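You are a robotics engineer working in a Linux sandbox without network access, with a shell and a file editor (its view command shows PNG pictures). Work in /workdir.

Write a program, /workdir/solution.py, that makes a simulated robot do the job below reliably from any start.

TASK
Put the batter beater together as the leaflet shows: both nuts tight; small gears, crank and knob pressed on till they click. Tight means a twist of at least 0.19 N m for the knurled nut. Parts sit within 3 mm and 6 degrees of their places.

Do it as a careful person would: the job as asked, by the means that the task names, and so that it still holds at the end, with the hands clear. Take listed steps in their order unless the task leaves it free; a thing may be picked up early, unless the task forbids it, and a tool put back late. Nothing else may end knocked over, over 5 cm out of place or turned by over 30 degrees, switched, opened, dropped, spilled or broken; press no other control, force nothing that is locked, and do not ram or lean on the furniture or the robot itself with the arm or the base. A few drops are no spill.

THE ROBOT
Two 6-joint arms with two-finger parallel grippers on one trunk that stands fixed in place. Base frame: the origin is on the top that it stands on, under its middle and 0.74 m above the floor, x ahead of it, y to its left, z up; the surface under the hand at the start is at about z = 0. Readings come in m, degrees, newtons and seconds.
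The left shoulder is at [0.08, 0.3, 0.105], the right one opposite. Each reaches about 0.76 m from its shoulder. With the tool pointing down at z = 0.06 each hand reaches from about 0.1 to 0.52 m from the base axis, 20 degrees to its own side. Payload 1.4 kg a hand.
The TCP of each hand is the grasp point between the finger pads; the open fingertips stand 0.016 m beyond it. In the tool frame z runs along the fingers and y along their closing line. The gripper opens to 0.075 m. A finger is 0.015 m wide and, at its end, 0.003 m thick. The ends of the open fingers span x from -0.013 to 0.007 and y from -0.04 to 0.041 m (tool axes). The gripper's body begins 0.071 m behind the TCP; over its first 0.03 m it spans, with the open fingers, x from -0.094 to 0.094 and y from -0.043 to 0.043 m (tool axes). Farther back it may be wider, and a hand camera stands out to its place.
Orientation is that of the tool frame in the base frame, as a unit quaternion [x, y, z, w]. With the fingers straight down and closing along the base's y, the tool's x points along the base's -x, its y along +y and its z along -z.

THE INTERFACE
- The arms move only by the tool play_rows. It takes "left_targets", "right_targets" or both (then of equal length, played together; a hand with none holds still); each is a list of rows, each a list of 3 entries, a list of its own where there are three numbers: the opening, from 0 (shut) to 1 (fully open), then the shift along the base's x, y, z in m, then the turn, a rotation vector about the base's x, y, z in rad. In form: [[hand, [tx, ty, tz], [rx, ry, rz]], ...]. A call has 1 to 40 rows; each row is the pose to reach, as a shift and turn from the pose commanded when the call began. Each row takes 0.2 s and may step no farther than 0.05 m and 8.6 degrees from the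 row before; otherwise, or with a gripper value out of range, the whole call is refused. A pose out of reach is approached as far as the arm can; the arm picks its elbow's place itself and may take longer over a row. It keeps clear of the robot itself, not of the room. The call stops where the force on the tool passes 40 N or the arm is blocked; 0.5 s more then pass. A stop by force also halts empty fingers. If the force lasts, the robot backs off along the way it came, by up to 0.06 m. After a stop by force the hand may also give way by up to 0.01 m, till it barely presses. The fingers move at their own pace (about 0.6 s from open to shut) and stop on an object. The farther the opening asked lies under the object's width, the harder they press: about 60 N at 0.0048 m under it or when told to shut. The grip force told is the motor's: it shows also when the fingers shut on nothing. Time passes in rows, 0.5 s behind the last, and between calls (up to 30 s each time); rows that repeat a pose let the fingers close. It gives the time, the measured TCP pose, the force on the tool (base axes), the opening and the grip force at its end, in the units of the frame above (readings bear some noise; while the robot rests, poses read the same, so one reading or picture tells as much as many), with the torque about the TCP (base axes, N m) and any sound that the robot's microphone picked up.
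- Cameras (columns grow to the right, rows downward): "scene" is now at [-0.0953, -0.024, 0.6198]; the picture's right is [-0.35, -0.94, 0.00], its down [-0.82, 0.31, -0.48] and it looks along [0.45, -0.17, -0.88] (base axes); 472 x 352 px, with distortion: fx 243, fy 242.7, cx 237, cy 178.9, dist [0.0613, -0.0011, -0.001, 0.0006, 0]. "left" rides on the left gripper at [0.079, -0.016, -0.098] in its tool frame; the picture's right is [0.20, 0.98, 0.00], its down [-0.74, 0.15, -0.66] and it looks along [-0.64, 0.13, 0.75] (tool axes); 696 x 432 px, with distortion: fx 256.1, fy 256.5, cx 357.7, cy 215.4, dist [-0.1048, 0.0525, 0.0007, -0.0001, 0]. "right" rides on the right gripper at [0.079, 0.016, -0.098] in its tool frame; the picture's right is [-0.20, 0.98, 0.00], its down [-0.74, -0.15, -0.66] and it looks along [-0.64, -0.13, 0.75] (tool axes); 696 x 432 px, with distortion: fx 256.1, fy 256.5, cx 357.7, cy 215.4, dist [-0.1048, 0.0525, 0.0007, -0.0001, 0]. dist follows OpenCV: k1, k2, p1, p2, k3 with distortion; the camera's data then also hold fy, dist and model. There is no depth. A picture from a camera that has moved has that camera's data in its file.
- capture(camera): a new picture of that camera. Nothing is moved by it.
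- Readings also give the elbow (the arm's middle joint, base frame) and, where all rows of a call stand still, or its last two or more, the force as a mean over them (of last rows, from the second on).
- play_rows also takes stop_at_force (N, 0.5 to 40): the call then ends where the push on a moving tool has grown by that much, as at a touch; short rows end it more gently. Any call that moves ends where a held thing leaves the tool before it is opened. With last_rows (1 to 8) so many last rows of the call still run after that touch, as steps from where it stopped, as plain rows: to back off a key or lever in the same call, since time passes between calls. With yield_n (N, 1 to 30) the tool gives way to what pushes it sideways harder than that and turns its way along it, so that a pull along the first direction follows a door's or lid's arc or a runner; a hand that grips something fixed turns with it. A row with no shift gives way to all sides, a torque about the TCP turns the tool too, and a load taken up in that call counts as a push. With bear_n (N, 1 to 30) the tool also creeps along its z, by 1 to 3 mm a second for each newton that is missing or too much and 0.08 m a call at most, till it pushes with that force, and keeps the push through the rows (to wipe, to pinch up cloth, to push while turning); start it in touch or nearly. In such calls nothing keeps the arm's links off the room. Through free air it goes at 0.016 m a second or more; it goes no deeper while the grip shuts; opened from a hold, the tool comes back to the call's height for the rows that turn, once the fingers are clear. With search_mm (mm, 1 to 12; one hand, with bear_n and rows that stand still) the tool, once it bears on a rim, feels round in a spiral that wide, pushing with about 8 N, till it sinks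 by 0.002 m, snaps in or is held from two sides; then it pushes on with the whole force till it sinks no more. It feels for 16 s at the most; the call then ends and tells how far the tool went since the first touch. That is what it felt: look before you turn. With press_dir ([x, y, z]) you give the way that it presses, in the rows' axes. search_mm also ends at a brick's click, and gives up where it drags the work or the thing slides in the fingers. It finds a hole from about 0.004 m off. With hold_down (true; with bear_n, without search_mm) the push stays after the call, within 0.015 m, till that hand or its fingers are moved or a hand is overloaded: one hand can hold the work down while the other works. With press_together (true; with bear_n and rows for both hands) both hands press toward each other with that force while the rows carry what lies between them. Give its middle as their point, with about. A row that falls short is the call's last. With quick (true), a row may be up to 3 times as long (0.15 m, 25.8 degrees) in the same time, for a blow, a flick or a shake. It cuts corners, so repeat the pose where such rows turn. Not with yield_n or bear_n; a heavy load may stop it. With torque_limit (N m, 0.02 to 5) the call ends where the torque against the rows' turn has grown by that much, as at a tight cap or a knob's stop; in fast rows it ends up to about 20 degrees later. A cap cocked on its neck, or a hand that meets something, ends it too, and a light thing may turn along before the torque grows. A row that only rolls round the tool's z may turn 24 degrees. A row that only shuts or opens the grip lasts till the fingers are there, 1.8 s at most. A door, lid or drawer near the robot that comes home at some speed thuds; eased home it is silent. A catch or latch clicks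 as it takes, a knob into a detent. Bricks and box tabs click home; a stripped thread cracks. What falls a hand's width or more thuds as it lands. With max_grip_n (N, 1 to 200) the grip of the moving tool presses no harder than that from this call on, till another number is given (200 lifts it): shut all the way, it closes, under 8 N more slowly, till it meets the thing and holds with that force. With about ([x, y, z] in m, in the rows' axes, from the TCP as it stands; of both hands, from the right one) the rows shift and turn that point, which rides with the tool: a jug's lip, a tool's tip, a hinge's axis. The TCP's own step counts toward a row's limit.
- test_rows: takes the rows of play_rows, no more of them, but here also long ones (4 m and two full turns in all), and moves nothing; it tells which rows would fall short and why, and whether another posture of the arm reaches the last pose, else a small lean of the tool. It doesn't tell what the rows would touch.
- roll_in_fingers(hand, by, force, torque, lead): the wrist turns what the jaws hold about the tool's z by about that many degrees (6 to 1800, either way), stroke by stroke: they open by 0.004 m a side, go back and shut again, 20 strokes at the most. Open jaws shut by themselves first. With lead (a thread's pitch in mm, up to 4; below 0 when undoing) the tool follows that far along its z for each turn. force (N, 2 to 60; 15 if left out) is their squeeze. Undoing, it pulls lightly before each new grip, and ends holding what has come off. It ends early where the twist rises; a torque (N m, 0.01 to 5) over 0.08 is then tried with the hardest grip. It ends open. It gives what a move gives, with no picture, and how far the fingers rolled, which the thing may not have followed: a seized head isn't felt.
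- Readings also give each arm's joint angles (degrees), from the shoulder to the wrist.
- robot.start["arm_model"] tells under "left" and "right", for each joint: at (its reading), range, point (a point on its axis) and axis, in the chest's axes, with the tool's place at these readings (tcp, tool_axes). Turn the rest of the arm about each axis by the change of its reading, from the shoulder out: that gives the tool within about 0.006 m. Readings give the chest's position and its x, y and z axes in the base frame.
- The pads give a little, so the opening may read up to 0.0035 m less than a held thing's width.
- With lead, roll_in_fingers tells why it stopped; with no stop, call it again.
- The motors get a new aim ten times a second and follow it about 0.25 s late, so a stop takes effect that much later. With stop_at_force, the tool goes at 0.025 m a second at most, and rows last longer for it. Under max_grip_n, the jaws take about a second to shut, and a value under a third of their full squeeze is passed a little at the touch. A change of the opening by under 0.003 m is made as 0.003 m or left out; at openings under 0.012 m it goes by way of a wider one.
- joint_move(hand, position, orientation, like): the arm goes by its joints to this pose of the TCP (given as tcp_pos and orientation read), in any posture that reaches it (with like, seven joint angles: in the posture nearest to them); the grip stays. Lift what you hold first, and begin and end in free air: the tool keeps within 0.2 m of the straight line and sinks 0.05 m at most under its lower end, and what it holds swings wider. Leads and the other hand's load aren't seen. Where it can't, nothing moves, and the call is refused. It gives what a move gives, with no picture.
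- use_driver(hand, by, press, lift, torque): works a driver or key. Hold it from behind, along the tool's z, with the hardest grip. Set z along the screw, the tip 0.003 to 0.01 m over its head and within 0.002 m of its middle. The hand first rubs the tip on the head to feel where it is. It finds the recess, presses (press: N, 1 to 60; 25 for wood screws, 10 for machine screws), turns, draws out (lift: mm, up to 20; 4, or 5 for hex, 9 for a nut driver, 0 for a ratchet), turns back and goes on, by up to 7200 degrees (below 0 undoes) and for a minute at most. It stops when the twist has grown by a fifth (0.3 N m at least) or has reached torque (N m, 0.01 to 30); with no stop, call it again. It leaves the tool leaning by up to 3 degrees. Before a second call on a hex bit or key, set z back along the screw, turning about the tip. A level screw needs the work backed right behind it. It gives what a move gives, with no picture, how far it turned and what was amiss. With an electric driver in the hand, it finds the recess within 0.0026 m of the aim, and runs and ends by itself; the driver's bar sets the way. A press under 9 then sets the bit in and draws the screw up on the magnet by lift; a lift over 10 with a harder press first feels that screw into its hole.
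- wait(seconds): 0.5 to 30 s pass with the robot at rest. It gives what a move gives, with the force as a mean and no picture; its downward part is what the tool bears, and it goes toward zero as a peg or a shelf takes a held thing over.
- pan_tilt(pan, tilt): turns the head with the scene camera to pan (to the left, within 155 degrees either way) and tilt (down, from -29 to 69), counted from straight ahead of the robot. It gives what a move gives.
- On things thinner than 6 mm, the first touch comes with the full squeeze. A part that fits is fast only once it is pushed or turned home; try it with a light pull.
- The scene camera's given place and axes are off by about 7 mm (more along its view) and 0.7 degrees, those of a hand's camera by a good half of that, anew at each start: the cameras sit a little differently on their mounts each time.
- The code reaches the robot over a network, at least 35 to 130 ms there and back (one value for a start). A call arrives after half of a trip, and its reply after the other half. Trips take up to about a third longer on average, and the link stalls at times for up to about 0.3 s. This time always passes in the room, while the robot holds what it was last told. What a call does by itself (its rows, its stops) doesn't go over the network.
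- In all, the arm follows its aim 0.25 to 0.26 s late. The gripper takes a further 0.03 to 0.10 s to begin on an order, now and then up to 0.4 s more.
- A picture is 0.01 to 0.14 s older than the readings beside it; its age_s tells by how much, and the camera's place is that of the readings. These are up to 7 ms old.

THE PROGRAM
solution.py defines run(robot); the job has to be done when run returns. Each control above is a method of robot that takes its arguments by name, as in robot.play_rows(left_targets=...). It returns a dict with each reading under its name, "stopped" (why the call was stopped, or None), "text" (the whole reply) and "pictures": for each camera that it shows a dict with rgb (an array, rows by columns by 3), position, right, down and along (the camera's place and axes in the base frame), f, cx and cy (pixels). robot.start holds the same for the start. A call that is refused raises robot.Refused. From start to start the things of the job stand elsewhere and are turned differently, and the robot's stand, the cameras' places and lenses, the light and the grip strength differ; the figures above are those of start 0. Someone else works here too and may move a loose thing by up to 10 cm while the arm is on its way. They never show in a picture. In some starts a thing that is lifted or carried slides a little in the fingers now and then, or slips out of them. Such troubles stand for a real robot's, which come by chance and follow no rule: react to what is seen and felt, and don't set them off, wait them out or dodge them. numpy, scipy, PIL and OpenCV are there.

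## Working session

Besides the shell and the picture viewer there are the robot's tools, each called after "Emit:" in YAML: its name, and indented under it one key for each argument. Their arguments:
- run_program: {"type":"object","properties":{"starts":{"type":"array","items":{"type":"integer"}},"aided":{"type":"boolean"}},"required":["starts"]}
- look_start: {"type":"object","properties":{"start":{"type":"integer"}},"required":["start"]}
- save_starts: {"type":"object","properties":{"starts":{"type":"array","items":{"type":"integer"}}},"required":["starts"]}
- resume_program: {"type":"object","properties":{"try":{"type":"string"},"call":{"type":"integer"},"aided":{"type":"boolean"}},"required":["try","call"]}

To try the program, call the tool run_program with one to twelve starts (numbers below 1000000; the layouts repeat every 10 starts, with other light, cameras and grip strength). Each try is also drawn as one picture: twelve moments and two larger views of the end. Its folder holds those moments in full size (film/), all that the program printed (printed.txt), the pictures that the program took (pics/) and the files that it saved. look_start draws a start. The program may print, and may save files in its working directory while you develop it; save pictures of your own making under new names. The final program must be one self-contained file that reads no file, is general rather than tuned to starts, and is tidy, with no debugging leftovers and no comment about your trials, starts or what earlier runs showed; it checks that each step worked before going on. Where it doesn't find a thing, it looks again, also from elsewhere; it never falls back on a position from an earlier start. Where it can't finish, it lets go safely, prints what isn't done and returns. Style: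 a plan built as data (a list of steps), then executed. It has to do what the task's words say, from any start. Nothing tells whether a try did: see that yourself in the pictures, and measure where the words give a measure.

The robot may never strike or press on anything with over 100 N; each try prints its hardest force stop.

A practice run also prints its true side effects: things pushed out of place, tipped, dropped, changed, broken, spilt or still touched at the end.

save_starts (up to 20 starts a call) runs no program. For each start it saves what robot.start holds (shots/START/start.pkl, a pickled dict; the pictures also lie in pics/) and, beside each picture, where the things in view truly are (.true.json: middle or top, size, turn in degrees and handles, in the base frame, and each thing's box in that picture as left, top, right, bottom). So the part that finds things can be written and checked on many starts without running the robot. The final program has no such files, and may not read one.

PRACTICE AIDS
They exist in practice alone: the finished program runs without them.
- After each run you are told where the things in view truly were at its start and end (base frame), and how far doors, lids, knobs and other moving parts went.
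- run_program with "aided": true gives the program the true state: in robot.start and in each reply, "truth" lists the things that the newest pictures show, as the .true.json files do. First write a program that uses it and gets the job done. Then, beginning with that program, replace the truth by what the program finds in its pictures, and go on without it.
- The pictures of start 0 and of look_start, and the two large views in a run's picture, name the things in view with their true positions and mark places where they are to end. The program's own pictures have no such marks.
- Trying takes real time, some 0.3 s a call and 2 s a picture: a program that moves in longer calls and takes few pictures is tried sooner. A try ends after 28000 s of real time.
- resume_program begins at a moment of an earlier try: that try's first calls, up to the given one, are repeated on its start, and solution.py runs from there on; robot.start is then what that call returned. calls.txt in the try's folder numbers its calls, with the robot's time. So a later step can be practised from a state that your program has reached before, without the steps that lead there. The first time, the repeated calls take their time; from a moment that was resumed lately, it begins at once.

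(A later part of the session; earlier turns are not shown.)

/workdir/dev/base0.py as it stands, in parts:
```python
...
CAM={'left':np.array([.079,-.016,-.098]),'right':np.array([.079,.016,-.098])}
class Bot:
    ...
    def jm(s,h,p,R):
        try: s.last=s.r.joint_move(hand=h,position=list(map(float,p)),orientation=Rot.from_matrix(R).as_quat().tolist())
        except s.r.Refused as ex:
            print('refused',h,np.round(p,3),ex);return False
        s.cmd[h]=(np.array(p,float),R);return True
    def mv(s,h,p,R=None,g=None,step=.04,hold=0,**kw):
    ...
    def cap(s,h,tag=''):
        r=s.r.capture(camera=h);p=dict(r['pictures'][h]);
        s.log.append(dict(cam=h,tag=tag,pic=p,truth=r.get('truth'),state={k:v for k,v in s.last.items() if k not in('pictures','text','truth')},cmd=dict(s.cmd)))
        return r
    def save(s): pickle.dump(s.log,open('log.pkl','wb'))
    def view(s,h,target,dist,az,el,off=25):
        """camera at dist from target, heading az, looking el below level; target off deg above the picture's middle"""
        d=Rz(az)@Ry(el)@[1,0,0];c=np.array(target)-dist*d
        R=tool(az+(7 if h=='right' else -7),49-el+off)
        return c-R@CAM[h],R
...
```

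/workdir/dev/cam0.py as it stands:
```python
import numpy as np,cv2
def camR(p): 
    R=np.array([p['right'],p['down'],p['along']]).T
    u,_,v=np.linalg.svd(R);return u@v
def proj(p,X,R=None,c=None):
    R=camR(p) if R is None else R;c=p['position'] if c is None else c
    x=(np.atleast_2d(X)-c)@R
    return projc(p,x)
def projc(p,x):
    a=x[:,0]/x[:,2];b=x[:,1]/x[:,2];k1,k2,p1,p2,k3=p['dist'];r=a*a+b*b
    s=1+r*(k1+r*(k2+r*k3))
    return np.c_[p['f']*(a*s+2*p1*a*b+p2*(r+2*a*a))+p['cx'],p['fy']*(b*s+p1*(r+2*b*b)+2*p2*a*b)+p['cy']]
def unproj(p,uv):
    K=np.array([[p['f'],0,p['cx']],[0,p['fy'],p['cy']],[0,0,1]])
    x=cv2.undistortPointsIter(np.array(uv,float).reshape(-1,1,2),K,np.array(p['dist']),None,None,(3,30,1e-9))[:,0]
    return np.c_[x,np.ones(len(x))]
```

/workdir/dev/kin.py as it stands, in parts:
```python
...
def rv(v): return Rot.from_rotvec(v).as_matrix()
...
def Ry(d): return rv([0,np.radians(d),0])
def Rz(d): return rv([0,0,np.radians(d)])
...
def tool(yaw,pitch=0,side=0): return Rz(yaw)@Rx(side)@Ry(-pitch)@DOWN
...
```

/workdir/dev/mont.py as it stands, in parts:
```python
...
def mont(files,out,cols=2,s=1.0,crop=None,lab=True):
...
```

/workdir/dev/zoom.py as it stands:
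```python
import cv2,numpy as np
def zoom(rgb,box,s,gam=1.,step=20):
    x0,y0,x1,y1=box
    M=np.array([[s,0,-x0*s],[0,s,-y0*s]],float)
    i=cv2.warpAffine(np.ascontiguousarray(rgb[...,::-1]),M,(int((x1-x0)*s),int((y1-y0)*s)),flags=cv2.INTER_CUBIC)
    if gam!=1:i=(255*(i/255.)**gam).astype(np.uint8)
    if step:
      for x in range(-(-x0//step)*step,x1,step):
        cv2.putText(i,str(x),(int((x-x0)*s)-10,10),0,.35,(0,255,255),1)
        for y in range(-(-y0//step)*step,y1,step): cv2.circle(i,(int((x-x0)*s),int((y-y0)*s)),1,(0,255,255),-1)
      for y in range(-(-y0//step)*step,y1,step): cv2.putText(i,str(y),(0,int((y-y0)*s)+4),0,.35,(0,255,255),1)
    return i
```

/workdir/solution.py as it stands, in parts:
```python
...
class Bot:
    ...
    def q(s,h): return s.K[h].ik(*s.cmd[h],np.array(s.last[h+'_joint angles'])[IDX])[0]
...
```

View /workdir/v/a.png

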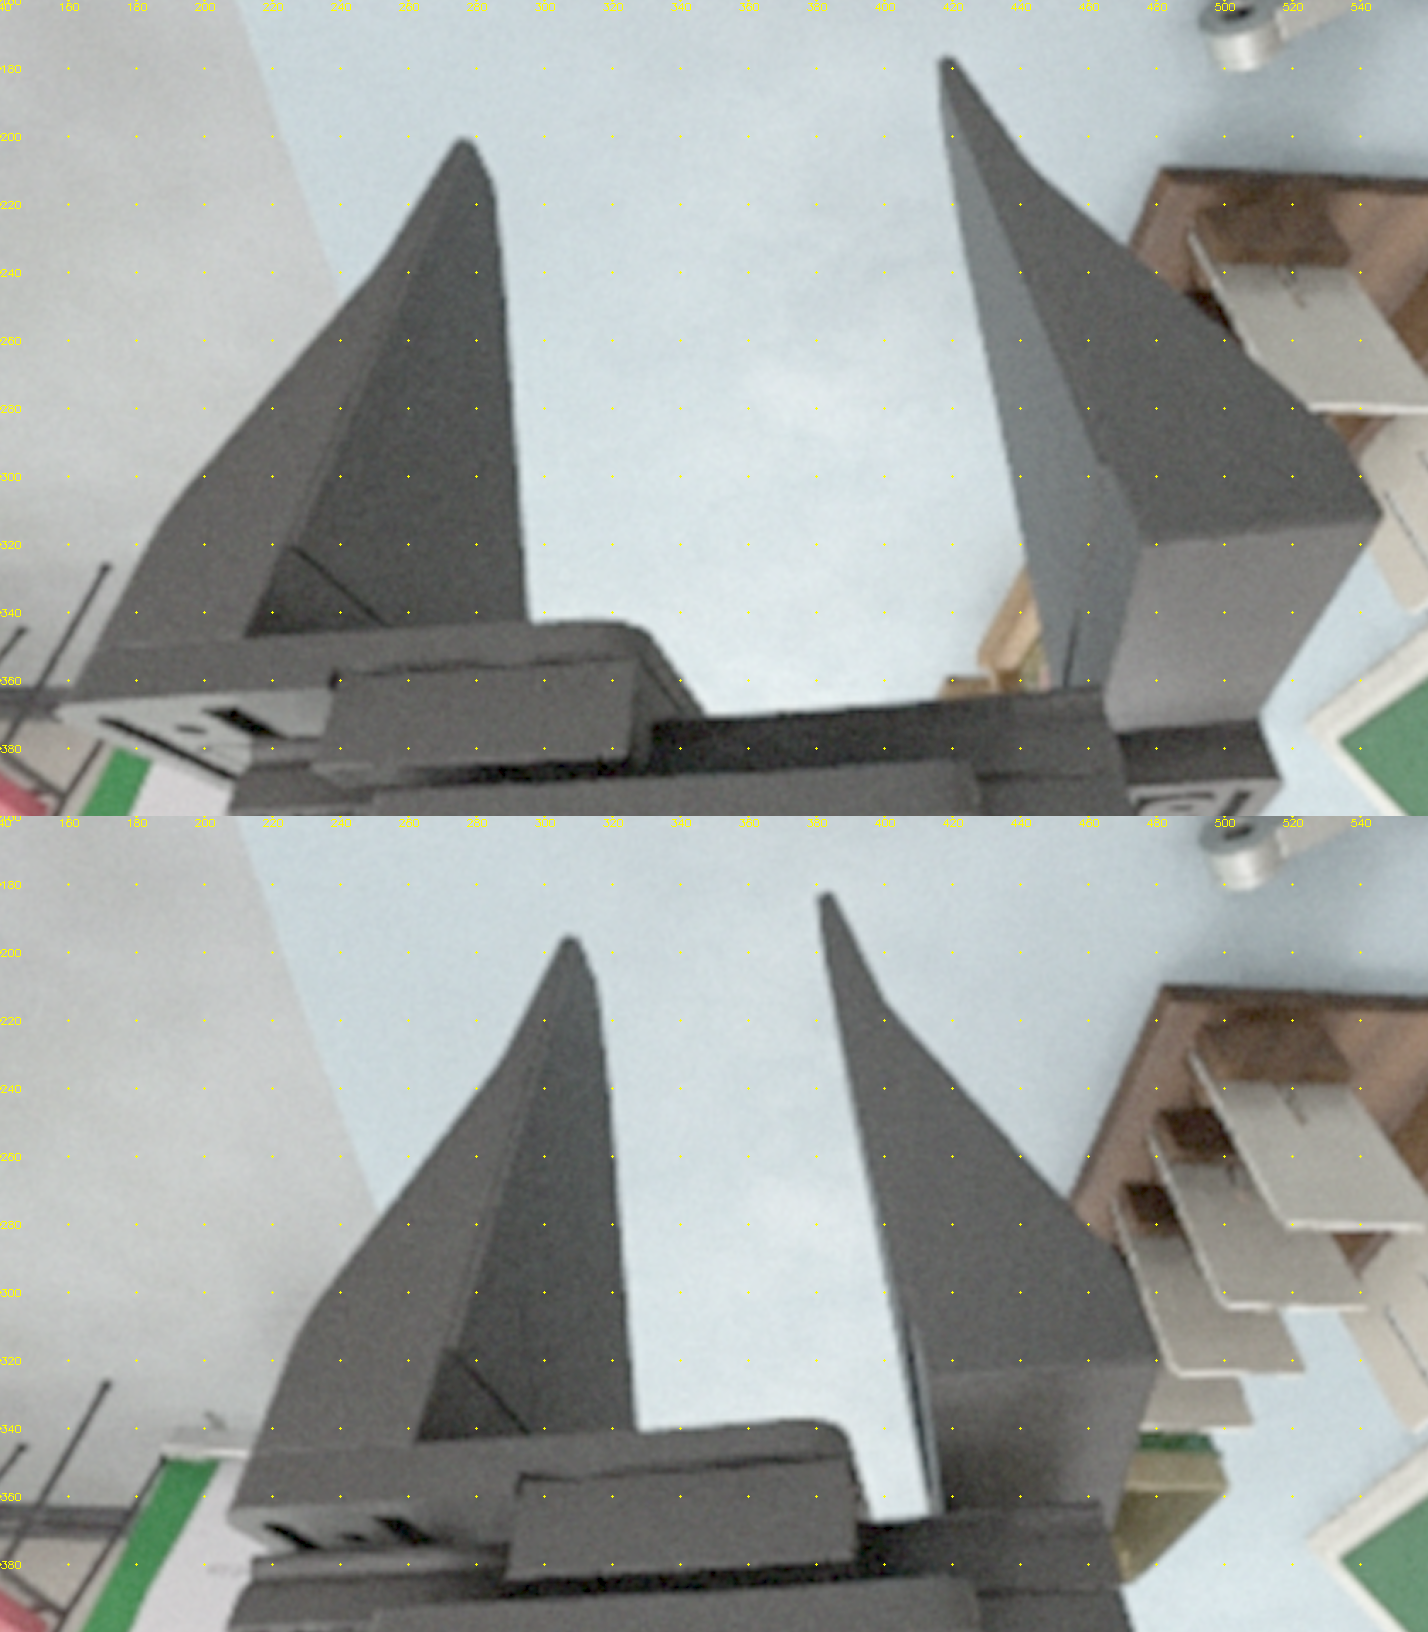

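```bash
cd /workdir; python3 - <<'EOF'
import sys,pickle;sys.path.insert(0,'dev')
from cam0 import *;from kin import *
np.set_printoptions(precision=1,suppress=True)
L=pickle.load(open('runs/006_start0/log.pkl','rb'));p=L[5]['pic']
Rm=rv(np.radians([-29.49,-36.25,96.84]));c=-Rm@[.00006,-.00374,.1265];print(c*1000, L[5]['state']['right_finger_gap'],L[7]['state']['right_finger_gap'])
g=[L[k]['state']['right_finger_gap']/2 for k in (5,7)]
for n,s,a,b in [('tipA',-1,(276.5,201),(307.5,195.5)),('tipB',1,(418.5,177),(383,182.5)),('kneeB',1,(444,210),(400.5,216)),('shB',1,(533,290),(470,291)),('coB',1,(546,311),(480,317)),('inB',1,(476,319),(413,325)),('kneeA',-1,(254,234),(288,231)),('shA',-1,(189,311),(230,308)),('farA',-1,(285,216),(315,210)),('nearA',-1,(212,347),(263,344)),('baseA',-1,(157,369),(207,367)),('slot',-1,(225,320),(272,317)),('railA',-1,(238,359),(293,354))]:
    H=0;r=0
    for u,gg in zip((a,b),g):
        d=Rm@unproj(p,[u])[0];d/=np.linalg.norm(d);A=np.eye(3)-np.outer(d,d);H=H+A;r=r+A@(c-[0,s*gg,0])
    print(n,np.linalg.solve(H,r)*1000)
EOF
cat > dev/ex5.py <<'EOF'
def run(robot):
    b=Bot(robot)
    for h,sg in(('right',-1),('left',1)):
        b.mv(h,b.cmd[h][0]+[0,0,.09],Ry(-30)@b.cmd[h][1])
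        b.jm(h,[.22,sg*.52,.27],tool(sg*50,45))
    b.jm('right',[.33,-.04,.27],tool(30,50))
    for g in(0,.4):
      b.mv('right',b.cmd['right'][0],g=g,hold=3)
      for az,el,d in((-60,-5,.17),(-35,10,.15),(-80,5,.16)):
        p,R=b.view('left',[.32,-.045,.28],d,az,el,0);R=Rz(25)@R;c=np.array([.32,-.045,.28])-d*(Rz(az)@Ry(el)@[1,0,0]);p=c-R@CAM['left']
        if b.jm('left',p,R): b.cap('left','side');b.cap('right','own')
    b.save()
EOF
cat dev/kin.py dev/base0.py dev/ex5.py > solution.py
```

```text
[ 78.6  16.3 -97.9] 0.0749 0.0381
tipA [ 2.5 -8.6 14.5]
tipB [ 3.1 -5.  13.4]
kneeB [  4.5   0.5 -15.9]
shB [  5.3  16.9 -56.5]
coB [  3.   18.  -63.1]
inB [  2.8  -1.6 -63. ]
kneeA [  0.3 -15.8  -8.7]
shA [  2.3 -30.  -50. ]
farA [-7.4 -7.2 12.9]
nearA [  5.  -10.3 -65.7]
baseA [  4.2 -28.3 -71.2]
slot [  4.  -10.2 -56. ]
railA [  4.    0.1 -69.3]
```

Emit:
run_program:
  starts: [0]
  aided: true

```text
start 0: the program ran to its end; ended at 12 s after 13 calls; force stops 0; side effects: none; picture: runs/007_start0/film.png
truly, at the start (base frame, m): beater stand middle [0.264, -0.14, 0.082], turned -18.0 degrees; beating pot middle [0.246, 0.104, 0.043], turned -92.0 degrees; gear bridge middle [0.432, 0.105, 0.029], turned -90.0 degrees; drive gear middle [0.395, -0.526, 0.023], turned -6.0 degrees; gear cover middle [0.508, 0.105, 0.021], turned -90.0 degrees; wire beater middle [0.314, -0.292, 0.065], turned 141.0 degrees; spacer sleeve middle [0.175, -0.394, 0.011], turned -179.0 degrees; wire beater middle [0.491, -0.085, 0.057], turned 42.0 degrees; spacer sleeve middle [0.242, -0.447, 0.019], turned 54.0 degrees; crank arm middle [0.282, -0.569, 0.009], turned 34.0 degrees; crank knob middle [0.503, -0.505, 0.012], turned -98.0 degrees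; small gear middle [0.36, 0.044, 0.009], turned 173.0 degrees; knurled nut middle [0.417, -0.375, 0.014], turned -174.0 degrees; small gear middle [0.189, -0.276, 0.009], turned 15.0 degrees; knurled nut middle [0.545, -0.412, 0.006], turned -141.0 degrees; short divider middle [0.288, -0.652, 0.051], turned 0.0 degrees
truly, at the end (base frame, m): beater stand middle [0.264, -0.14, 0.082], turned -18.0 degrees; beating pot middle [0.246, 0.104, 0.043], turned -92.0 degrees; gear bridge middle [0.432, 0.105, 0.029], turned -90.0 degrees; drive gear middle [0.395, -0.526, 0.023], turned -6.0 degrees; gear cover middle [0.508, 0.105, 0.021], turned -90.0 degrees; wire beater middle [0.314, -0.292, 0.065], turned 141.0 degrees; wire beater middle [0.491, -0.085, 0.057], turned 42.0 degrees; spacer sleeve middle [0.242, -0.447, 0.019], turned 54.0 degrees; crank arm middle [0.282, -0.569, 0.009], turned 34.0 degrees; crank knob middle [0.503, -0.505, 0.012], turned -98.0 degrees; small gear middle [0.36, 0.044, 0.009], turned 173.0 degrees; knurled nut middle [0.417, -0.375, 0.014], turned -174.0 degrees; small gear middle [0.189, -0.276, 0.009], turned 15.0 degrees; knurled nut middle [0.545, -0.412, 0.006], turned -141.0 degrees; plate rest middle [0.47, 0.105, 0.009], turned -90.0 degrees; leaflet middle [0.647, -0.16, 0.133], turned -89.0 degrees
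refused left [0.339 0.029 0.271] it found no way there; nothing moved
refused left [0.321 0.019 0.28 ] it found no way there; nothing moved
refused left [0.365 0.009 0.278] it found no way there; nothing moved
refused left [0.339 0.029 0.271] it found no way there; nothing moved
refused left [0.321 0.019 0.28 ] it found no way there; nothing moved
refused left [0.365 0.009 0.278] it found no way there; nothing moved
```

```bash
cd /workdir; python3 - <<'EOF'
import sys,pickle;sys.path.insert(0,'dev')
from zoom import *;from mont import mont
L=pickle.load(open('runs/007_start0/log.pkl','rb'));print(len(L))
mont([zoom(l['pic']['rgb'][::-1,::-1],(330,40,696,400),1.6,.55,0) for l in L[::2]],'v/a.png',3)
EOF
```

```text
0Traceback (most recent call last):
  File "<stdin>", line 4, in <module>
  File "/workdir/dev/mont.py", line 10, in mont
    H=max(i.shape[0] for i in g);W=max(i.shape[1] for i in g)
ValueError: max() iterable argument is empty
```

View /workdir/v/a.png

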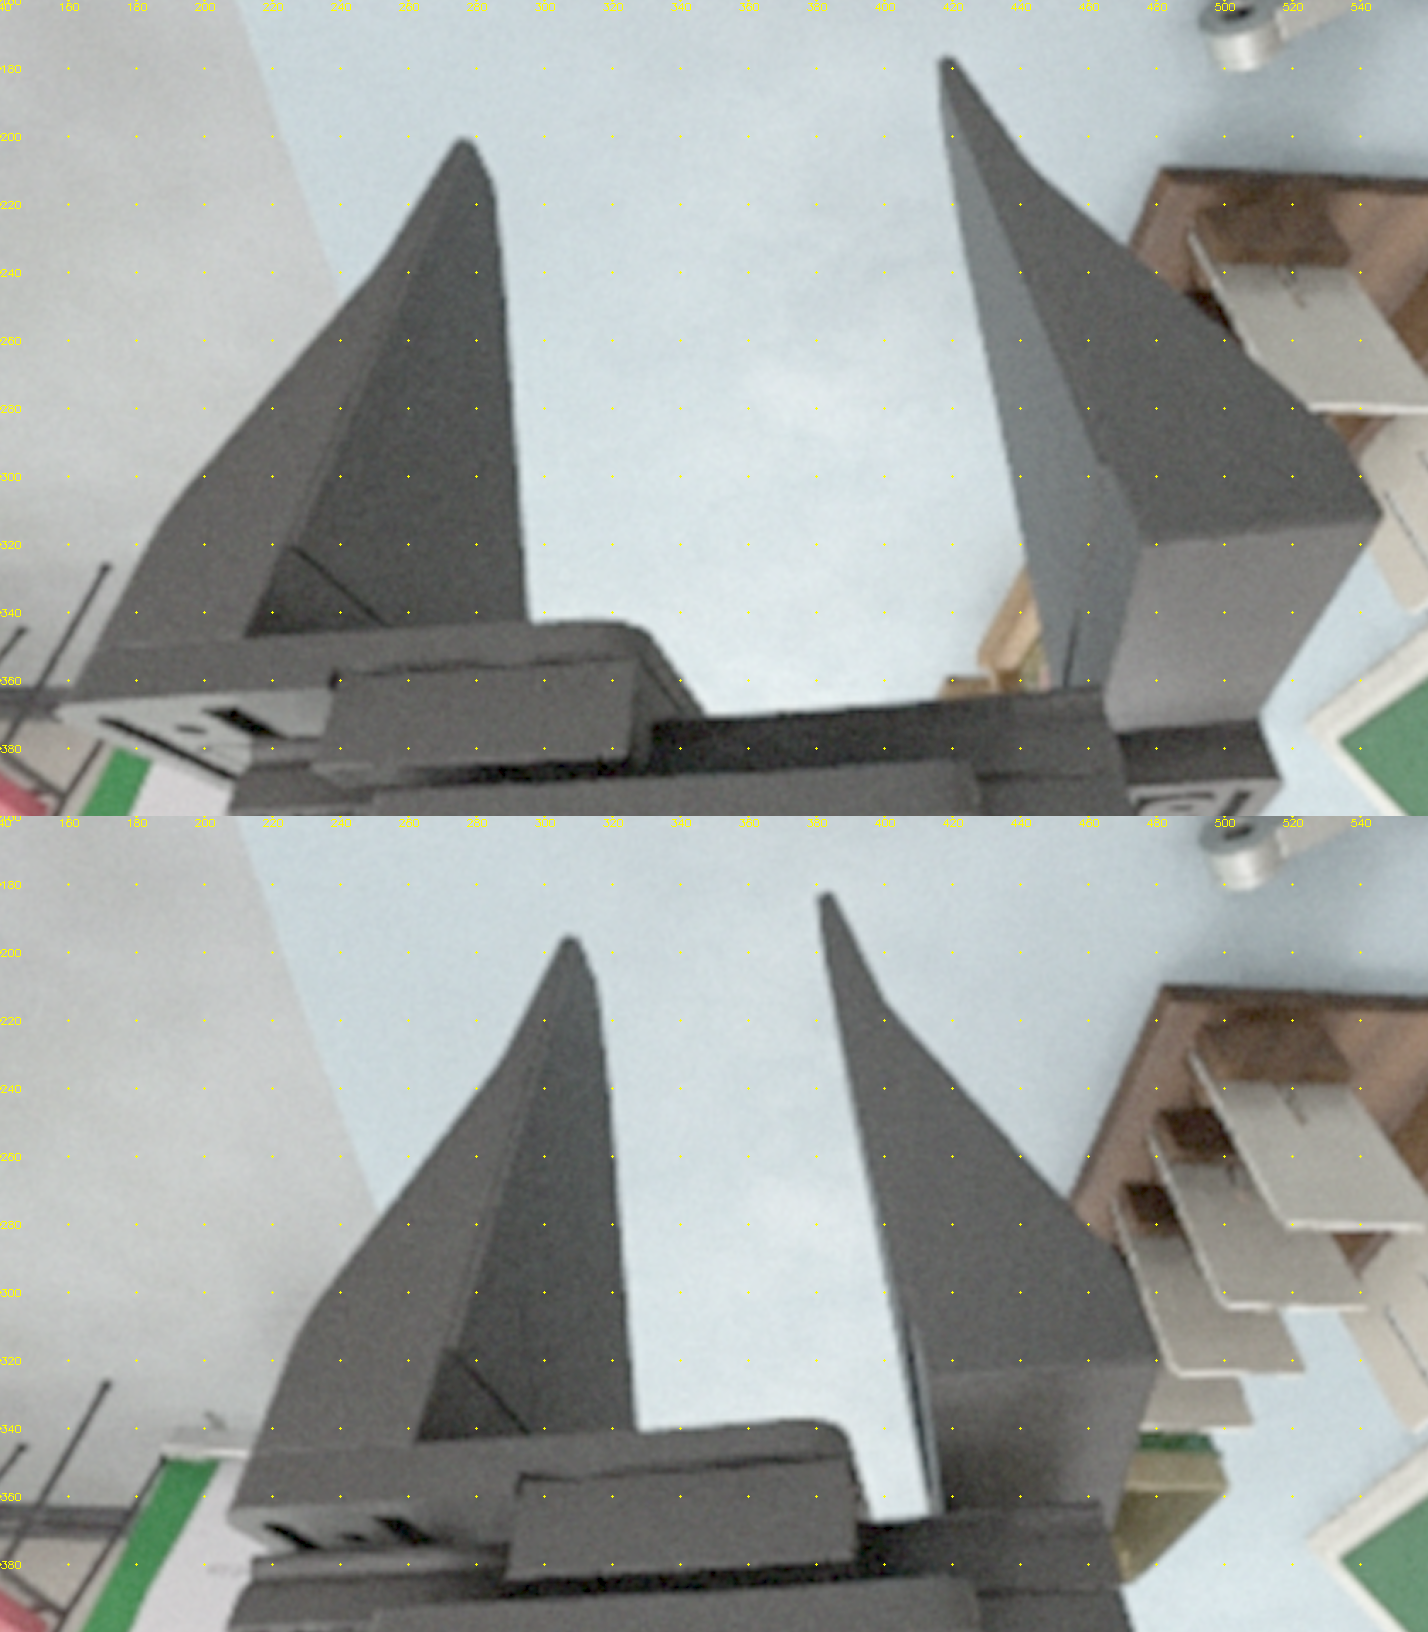

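```bash
cd /workdir; mkdir -p src
cat > src/a_geometry.py <<'EOF'
"""Puts the batter beater together as its leaflet shows.

The arms are first calibrated from their own pictures. Every part has a small solid model whose
outline is fitted to the pictures; one hand carries a part while the other hand's camera watches.
Lengths are in metres and angles in radians unless a name or a comment says otherwise.
"""
import itertools

import cv2
import numpy as np
from scipy import ndimage
from scipy.spatial import ConvexHull, cKDTree
from scipy.spatial.transform import Rotation

MM = 0.001
DEG = np.pi / 180
X, Y, Z = np.eye(3)
HANDS = ("left", "right")


class Trouble(Exception):
    """A step did not work out; the text says why."""


# ---------------------------------------------------------------- geometry

def unit(v):
    return v / np.maximum(np.linalg.norm(v, axis=-1, keepdims=True), 1e-12)


def shift(x, y=None, z=None):
    """The pose that only translates, by a vector or by three numbers."""
    pose = np.eye(4)
    pose[:3, 3] = x if y is None else (x, y, z)
    return pose


def turn(vector):
    """The pose that only rotates, by a rotation vector."""
    pose = np.eye(4)
    pose[:3, :3] = cv2.Rodrigues(np.asarray(vector, float))[0]
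    return pose


def turns(axis, angles):
    """Rotations about coordinate axis 0, 1 or 2 as a stack of poses."""
    angles = np.asarray(angles, float)
    poses = np.broadcast_to(np.eye(4), angles.shape + (4, 4)).copy()
    i, j = (axis + 1) % 3, (axis + 2) % 3
    poses[..., i, i] = poses[..., j, j] = np.cos(angles)
    poses[..., j, i] = np.sin(angles)
    poses[..., i, j] = -poses[..., j, i]
    return poses


def inv(pose):
    return np.linalg.inv(pose)


def carry(pose, points):
    """Points given in a frame, expressed in that frame's parent."""
    points = np.asarray(points, float)
    origin = pose[..., None, :3, 3] if points.ndim > 1 else pose[..., :3, 3]
    return points @ pose[..., :3, :3].swapaxes(-1, -2) + origin


def rotation_of(pose):
    return Rotation.from_matrix(pose[..., :3, :3]).as_rotvec()


def angle_between(a, b):
    return np.arccos(np.clip(np.sum(unit(a) * unit(b), axis=-1), -1, 1))


def heading(vector):
    return np.arctan2(vector[..., 1], vector[..., 0])


def wrap(angle):
    return (angle + np.pi) % (2 * np.pi) - np.pi


def adjoint(pose):
    """Maps a twist (shift, then turn) in a frame to the twist in its parent."""
    result = np.zeros((6, 6))
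    result[:3, :3] = result[3:, 3:] = pose[:3, :3]
    result[:3, 3:] = np.cross(pose[:3, 3], pose[:3, :3].T).T
    return result
EOF
cat > src/c_kinematics.py <<'EOF'


# ---------------------------------------------------------------- kinematics

JOINT_AXES = (2, 1, 1, 1, 0, 2)
LINKS = (shift(0.02, 0, 0), shift(0, 0, 0.264), shift(-0.06, 0, 0.245), shift(0, 0, 0.0740), np.eye(4),
         shift(0.0440, 0, 0.1660))
LOWEST = np.array([-140, -88, 2, -88, -88, -118]) * DEG
HIGHEST = np.array([140, 118, 175, 88, 88, 118]) * DEG
STIFFNESS = np.array([80, 80, 80, 10, 10, 10.0])
FRICTION = np.array([0.2, 0.5, 0.45, 0.6, 0.45, 0.35]) * DEG
SAG = np.array([0, 0.02, 0.13, 0.3, 0.5, 0]) * DEG
MASSES = ((1.2, 1, (0, 0, 0.13)), (0.9, 2, (-0.04, 0, 0.17)), (0.45, 3, (0, 0, 0.06)), (0.9, 5, (0.01, 0, 0.056)))
CAMERA_TURN = {"left": (-34.35, -27.97, 74.72), "right": (-29.49, -36.25, 96.84)}


class Chain:
    """An arm's kinematics. Joint vectors are the motors' angles; offsets and sag make them true."""

    def __init__(self, hand):
        self.side = 1 if hand == "left" else -1
        self.base = shift(0.06, 0.3 * self.side, 0.105)
        self.mount = turn(np.array(CAMERA_TURN[hand]) * DEG) @ shift(0, 0.00374, -0.1265)
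        self.offsets = np.zeros(6)

    def motors(self, reading):
        """Joint vector from the seven angles of a reading."""
        mirror = np.array([-self.side, 1, 1, 1, -self.side, -self.side])
        return (np.delete(reading, 2) - [0, 0, 0, 0, 90, 0]) * mirror * DEG

    def frames(self, angles):
        """The frame of each joint, then the tool's."""
        pose, frames = self.base, []
        for joint, (axis, link) in enumerate(zip(JOINT_AXES, LINKS)):
            frames.append(pose @ turns(axis, angles[..., joint]))
            pose = frames[-1] @ link
        return np.stack(frames + [pose], axis=-3)

    def read_pose(self, q):
        """The tool's pose as the robot reckons it."""
        return self.frames(q)[..., 6, :, :]

    def jacobian(self, angles, point):
        """Motion of a point that rides with the tool, and the tool's turn, for each joint."""
        frames = self.frames(angles)
        axes = frames[range(6), :3, JOINT_AXES]
        return np.hstack([np.cross(axes, point - frames[:6, :3, 3]), axes]).T

    def gravity(self, q):
        """Torque of the arm's own weight at each joint."""
        frames = self.frames(q)
        torque = np.zeros(q.shape)
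        for mass, link, middle in MASSES:
            middle = carry(frames[..., link, :, :], middle)
            for joint in range(1, link + 1):
                frame = frames[..., joint, :3, :]
                moment = np.cross(middle - frame[..., 3], -9.81 * mass * Z)
                torque[..., joint] += np.sum(moment * frame[..., JOINT_AXES[joint]], axis=-1)
        return torque

    def true_angles(self, q):
        return q + self.offsets + SAG * self.gravity(q)

    def tool(self, q):
        return self.read_pose(self.true_angles(q))

    def solve(self, poses):
        """Joint vectors that truly reach tool poses; not a number where the arm is too short."""
        wrist = inv(self.base) @ poses @ inv(LINKS[5])
        swing = heading(wrist[..., :3, 3])
        wrist = turns(2, -swing) @ wrist
        pitch = np.arctan2(wrist[..., 0, 2], wrist[..., 2, 2]) % (2 * np.pi)
        lean = -np.arcsin(np.clip(wrist[..., 1, 2], -1, 1))
        roll = np.arctan2(wrist[..., 1, 0], wrist[..., 1, 1])
        out = wrist[..., 0, 3] - LINKS[0][0, 3] - LINKS[3][2, 3] * np.sin(pitch)
        up = wrist[..., 2, 3] - LINKS[3][2, 3] * np.cos(pitch)
        upper, fore = LINKS[1][2, 3], np.linalg.norm(LINKS[2][:3, 3])
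        with np.errstate(invalid="ignore"):
            bend = np.arccos((out ** 2 + up ** 2 - upper ** 2 - fore ** 2) / (2 * upper * fore))
        shoulder = wrap(np.arctan2(out, up) - np.arctan2(fore * np.sin(bend), upper + fore * np.cos(bend)))
        elbow = bend - np.arctan2(LINKS[2][0, 3], LINKS[2][2, 3])
        angles = np.stack([swing, shoulder, elbow, wrap(pitch - shoulder - elbow), lean, roll], axis=-1)
        return angles - self.offsets - SAG * self.gravity(angles - self.offsets)


def slack(q):
    """Angle left to the nearest joint limit; negative where the pose is out of reach."""
    return np.nan_to_num(np.minimum(q - LOWEST, HIGHEST - q).min(axis=-1), nan=-1.0)
EOF
python3 - <<'EOF'
import pickle
exec(open('src/a_geometry.py').read()+open('src/c_kinematics.py').read())
np.set_printoptions(precision=3,suppress=True,linewidth=170)
A=[];y=[]
for s in (0,3):
  L=pickle.load(open(f'v/ba_004_start{s}.pkl','rb'))[-1]
  for l in L:
    h=l['cam'];c=Chain(h);q=c.motors(l['state'][h+'_joint angles']);F=c.frames(q)
    A.append(np.c_[F[1,:3,2],F[2,:3,0],F[2,:3,2],F[3,:3,2],F[5,:3,0],F[5,:3,1],F[5,:3,2],F[0,:3,0],np.eye(3)]);y.append(l['state'][h+'_tcp_pos']-F[6,:3,3])
    Rr=Rotation.from_quat(l['state'][h+'_orientation']).as_matrix()
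  print(rotation_of(F[6,:3,:3].T@Rr)/DEG,(c.solve(c.tool(q))-q)/DEG)
A=np.vstack(A);y=np.concatenate(y);x=np.linalg.lstsq(A,y,rcond=None)[0];print(x*1000,(y-A@x).std()*1000)
for s in range(4):
  m=pickle.load(open(f'shots/{s}/start.pkl','rb'))['arm_model']
  for h in m:
    c=Chain(h);F=c.frames(c.motors(m[h]['at']));P=np.array(m[h]['point'])+[0,0,.105]
    print(carry(inv(F[2]),P[4])*1000,carry(inv(F[3]),P[5])*1000,carry(inv(F[5]),P[6])*1000,carry(inv(F[5]),np.array(m[h]['tcp'])+[0,0,.105])*1000)
EOF
```

```text
[-0.034 -0.002 -0.028] [-0.    -0.    -0.002  0.005 -0.001  0.   ]
[-0.049  0.025  0.039] [ 0.    -0.    -0.002  0.005 -0.001  0.   ]
[ 0.042  0.059  0.118 -0.023  0.016  0.02   0.293 -0.111  0.023  0.017  0.003] 0.22825139415190612
[-60.001   0.048 245.069] [-39.481  -0.01   74.048] [-0.03   0.014 35.315] [ 44.01    0.011 166.313]
[-59.999   0.016 245.046] [-39.503   0.031  73.974] [-0.025 -0.029 35.313] [ 44.045   0.024 166.29 ]
[-60.028  -0.053 245.027] [-39.508  -0.052  73.979] [ 0.012 -0.02  35.282] [ 44.037  -0.024 166.322]
[-60.018   0.052 244.979] [-39.534  -0.011  73.991] [ 0.005 -0.003 35.278] [ 43.981  -0.015 166.255]
[-60.047   0.017 244.989] [-39.532   0.061  73.96 ] [ 0.025  0.068 35.261] [ 43.97    0.018 166.337]
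[-60.07   -0.055 245.009] [-39.529  -0.042  74.014] [ 0.031  0.028 35.24 ] [ 43.989   0.013 166.227]
[-60.046   0.02  244.976] [-39.459  -0.037  73.94 ] [-0.02   0.007 35.262] [ 44.056   0.017 166.264]
[-60.007  -0.015 244.958] [-39.454  -0.06   74.009] [ 0.042 -0.046 35.311] [ 44.009   0.011 166.237]
```

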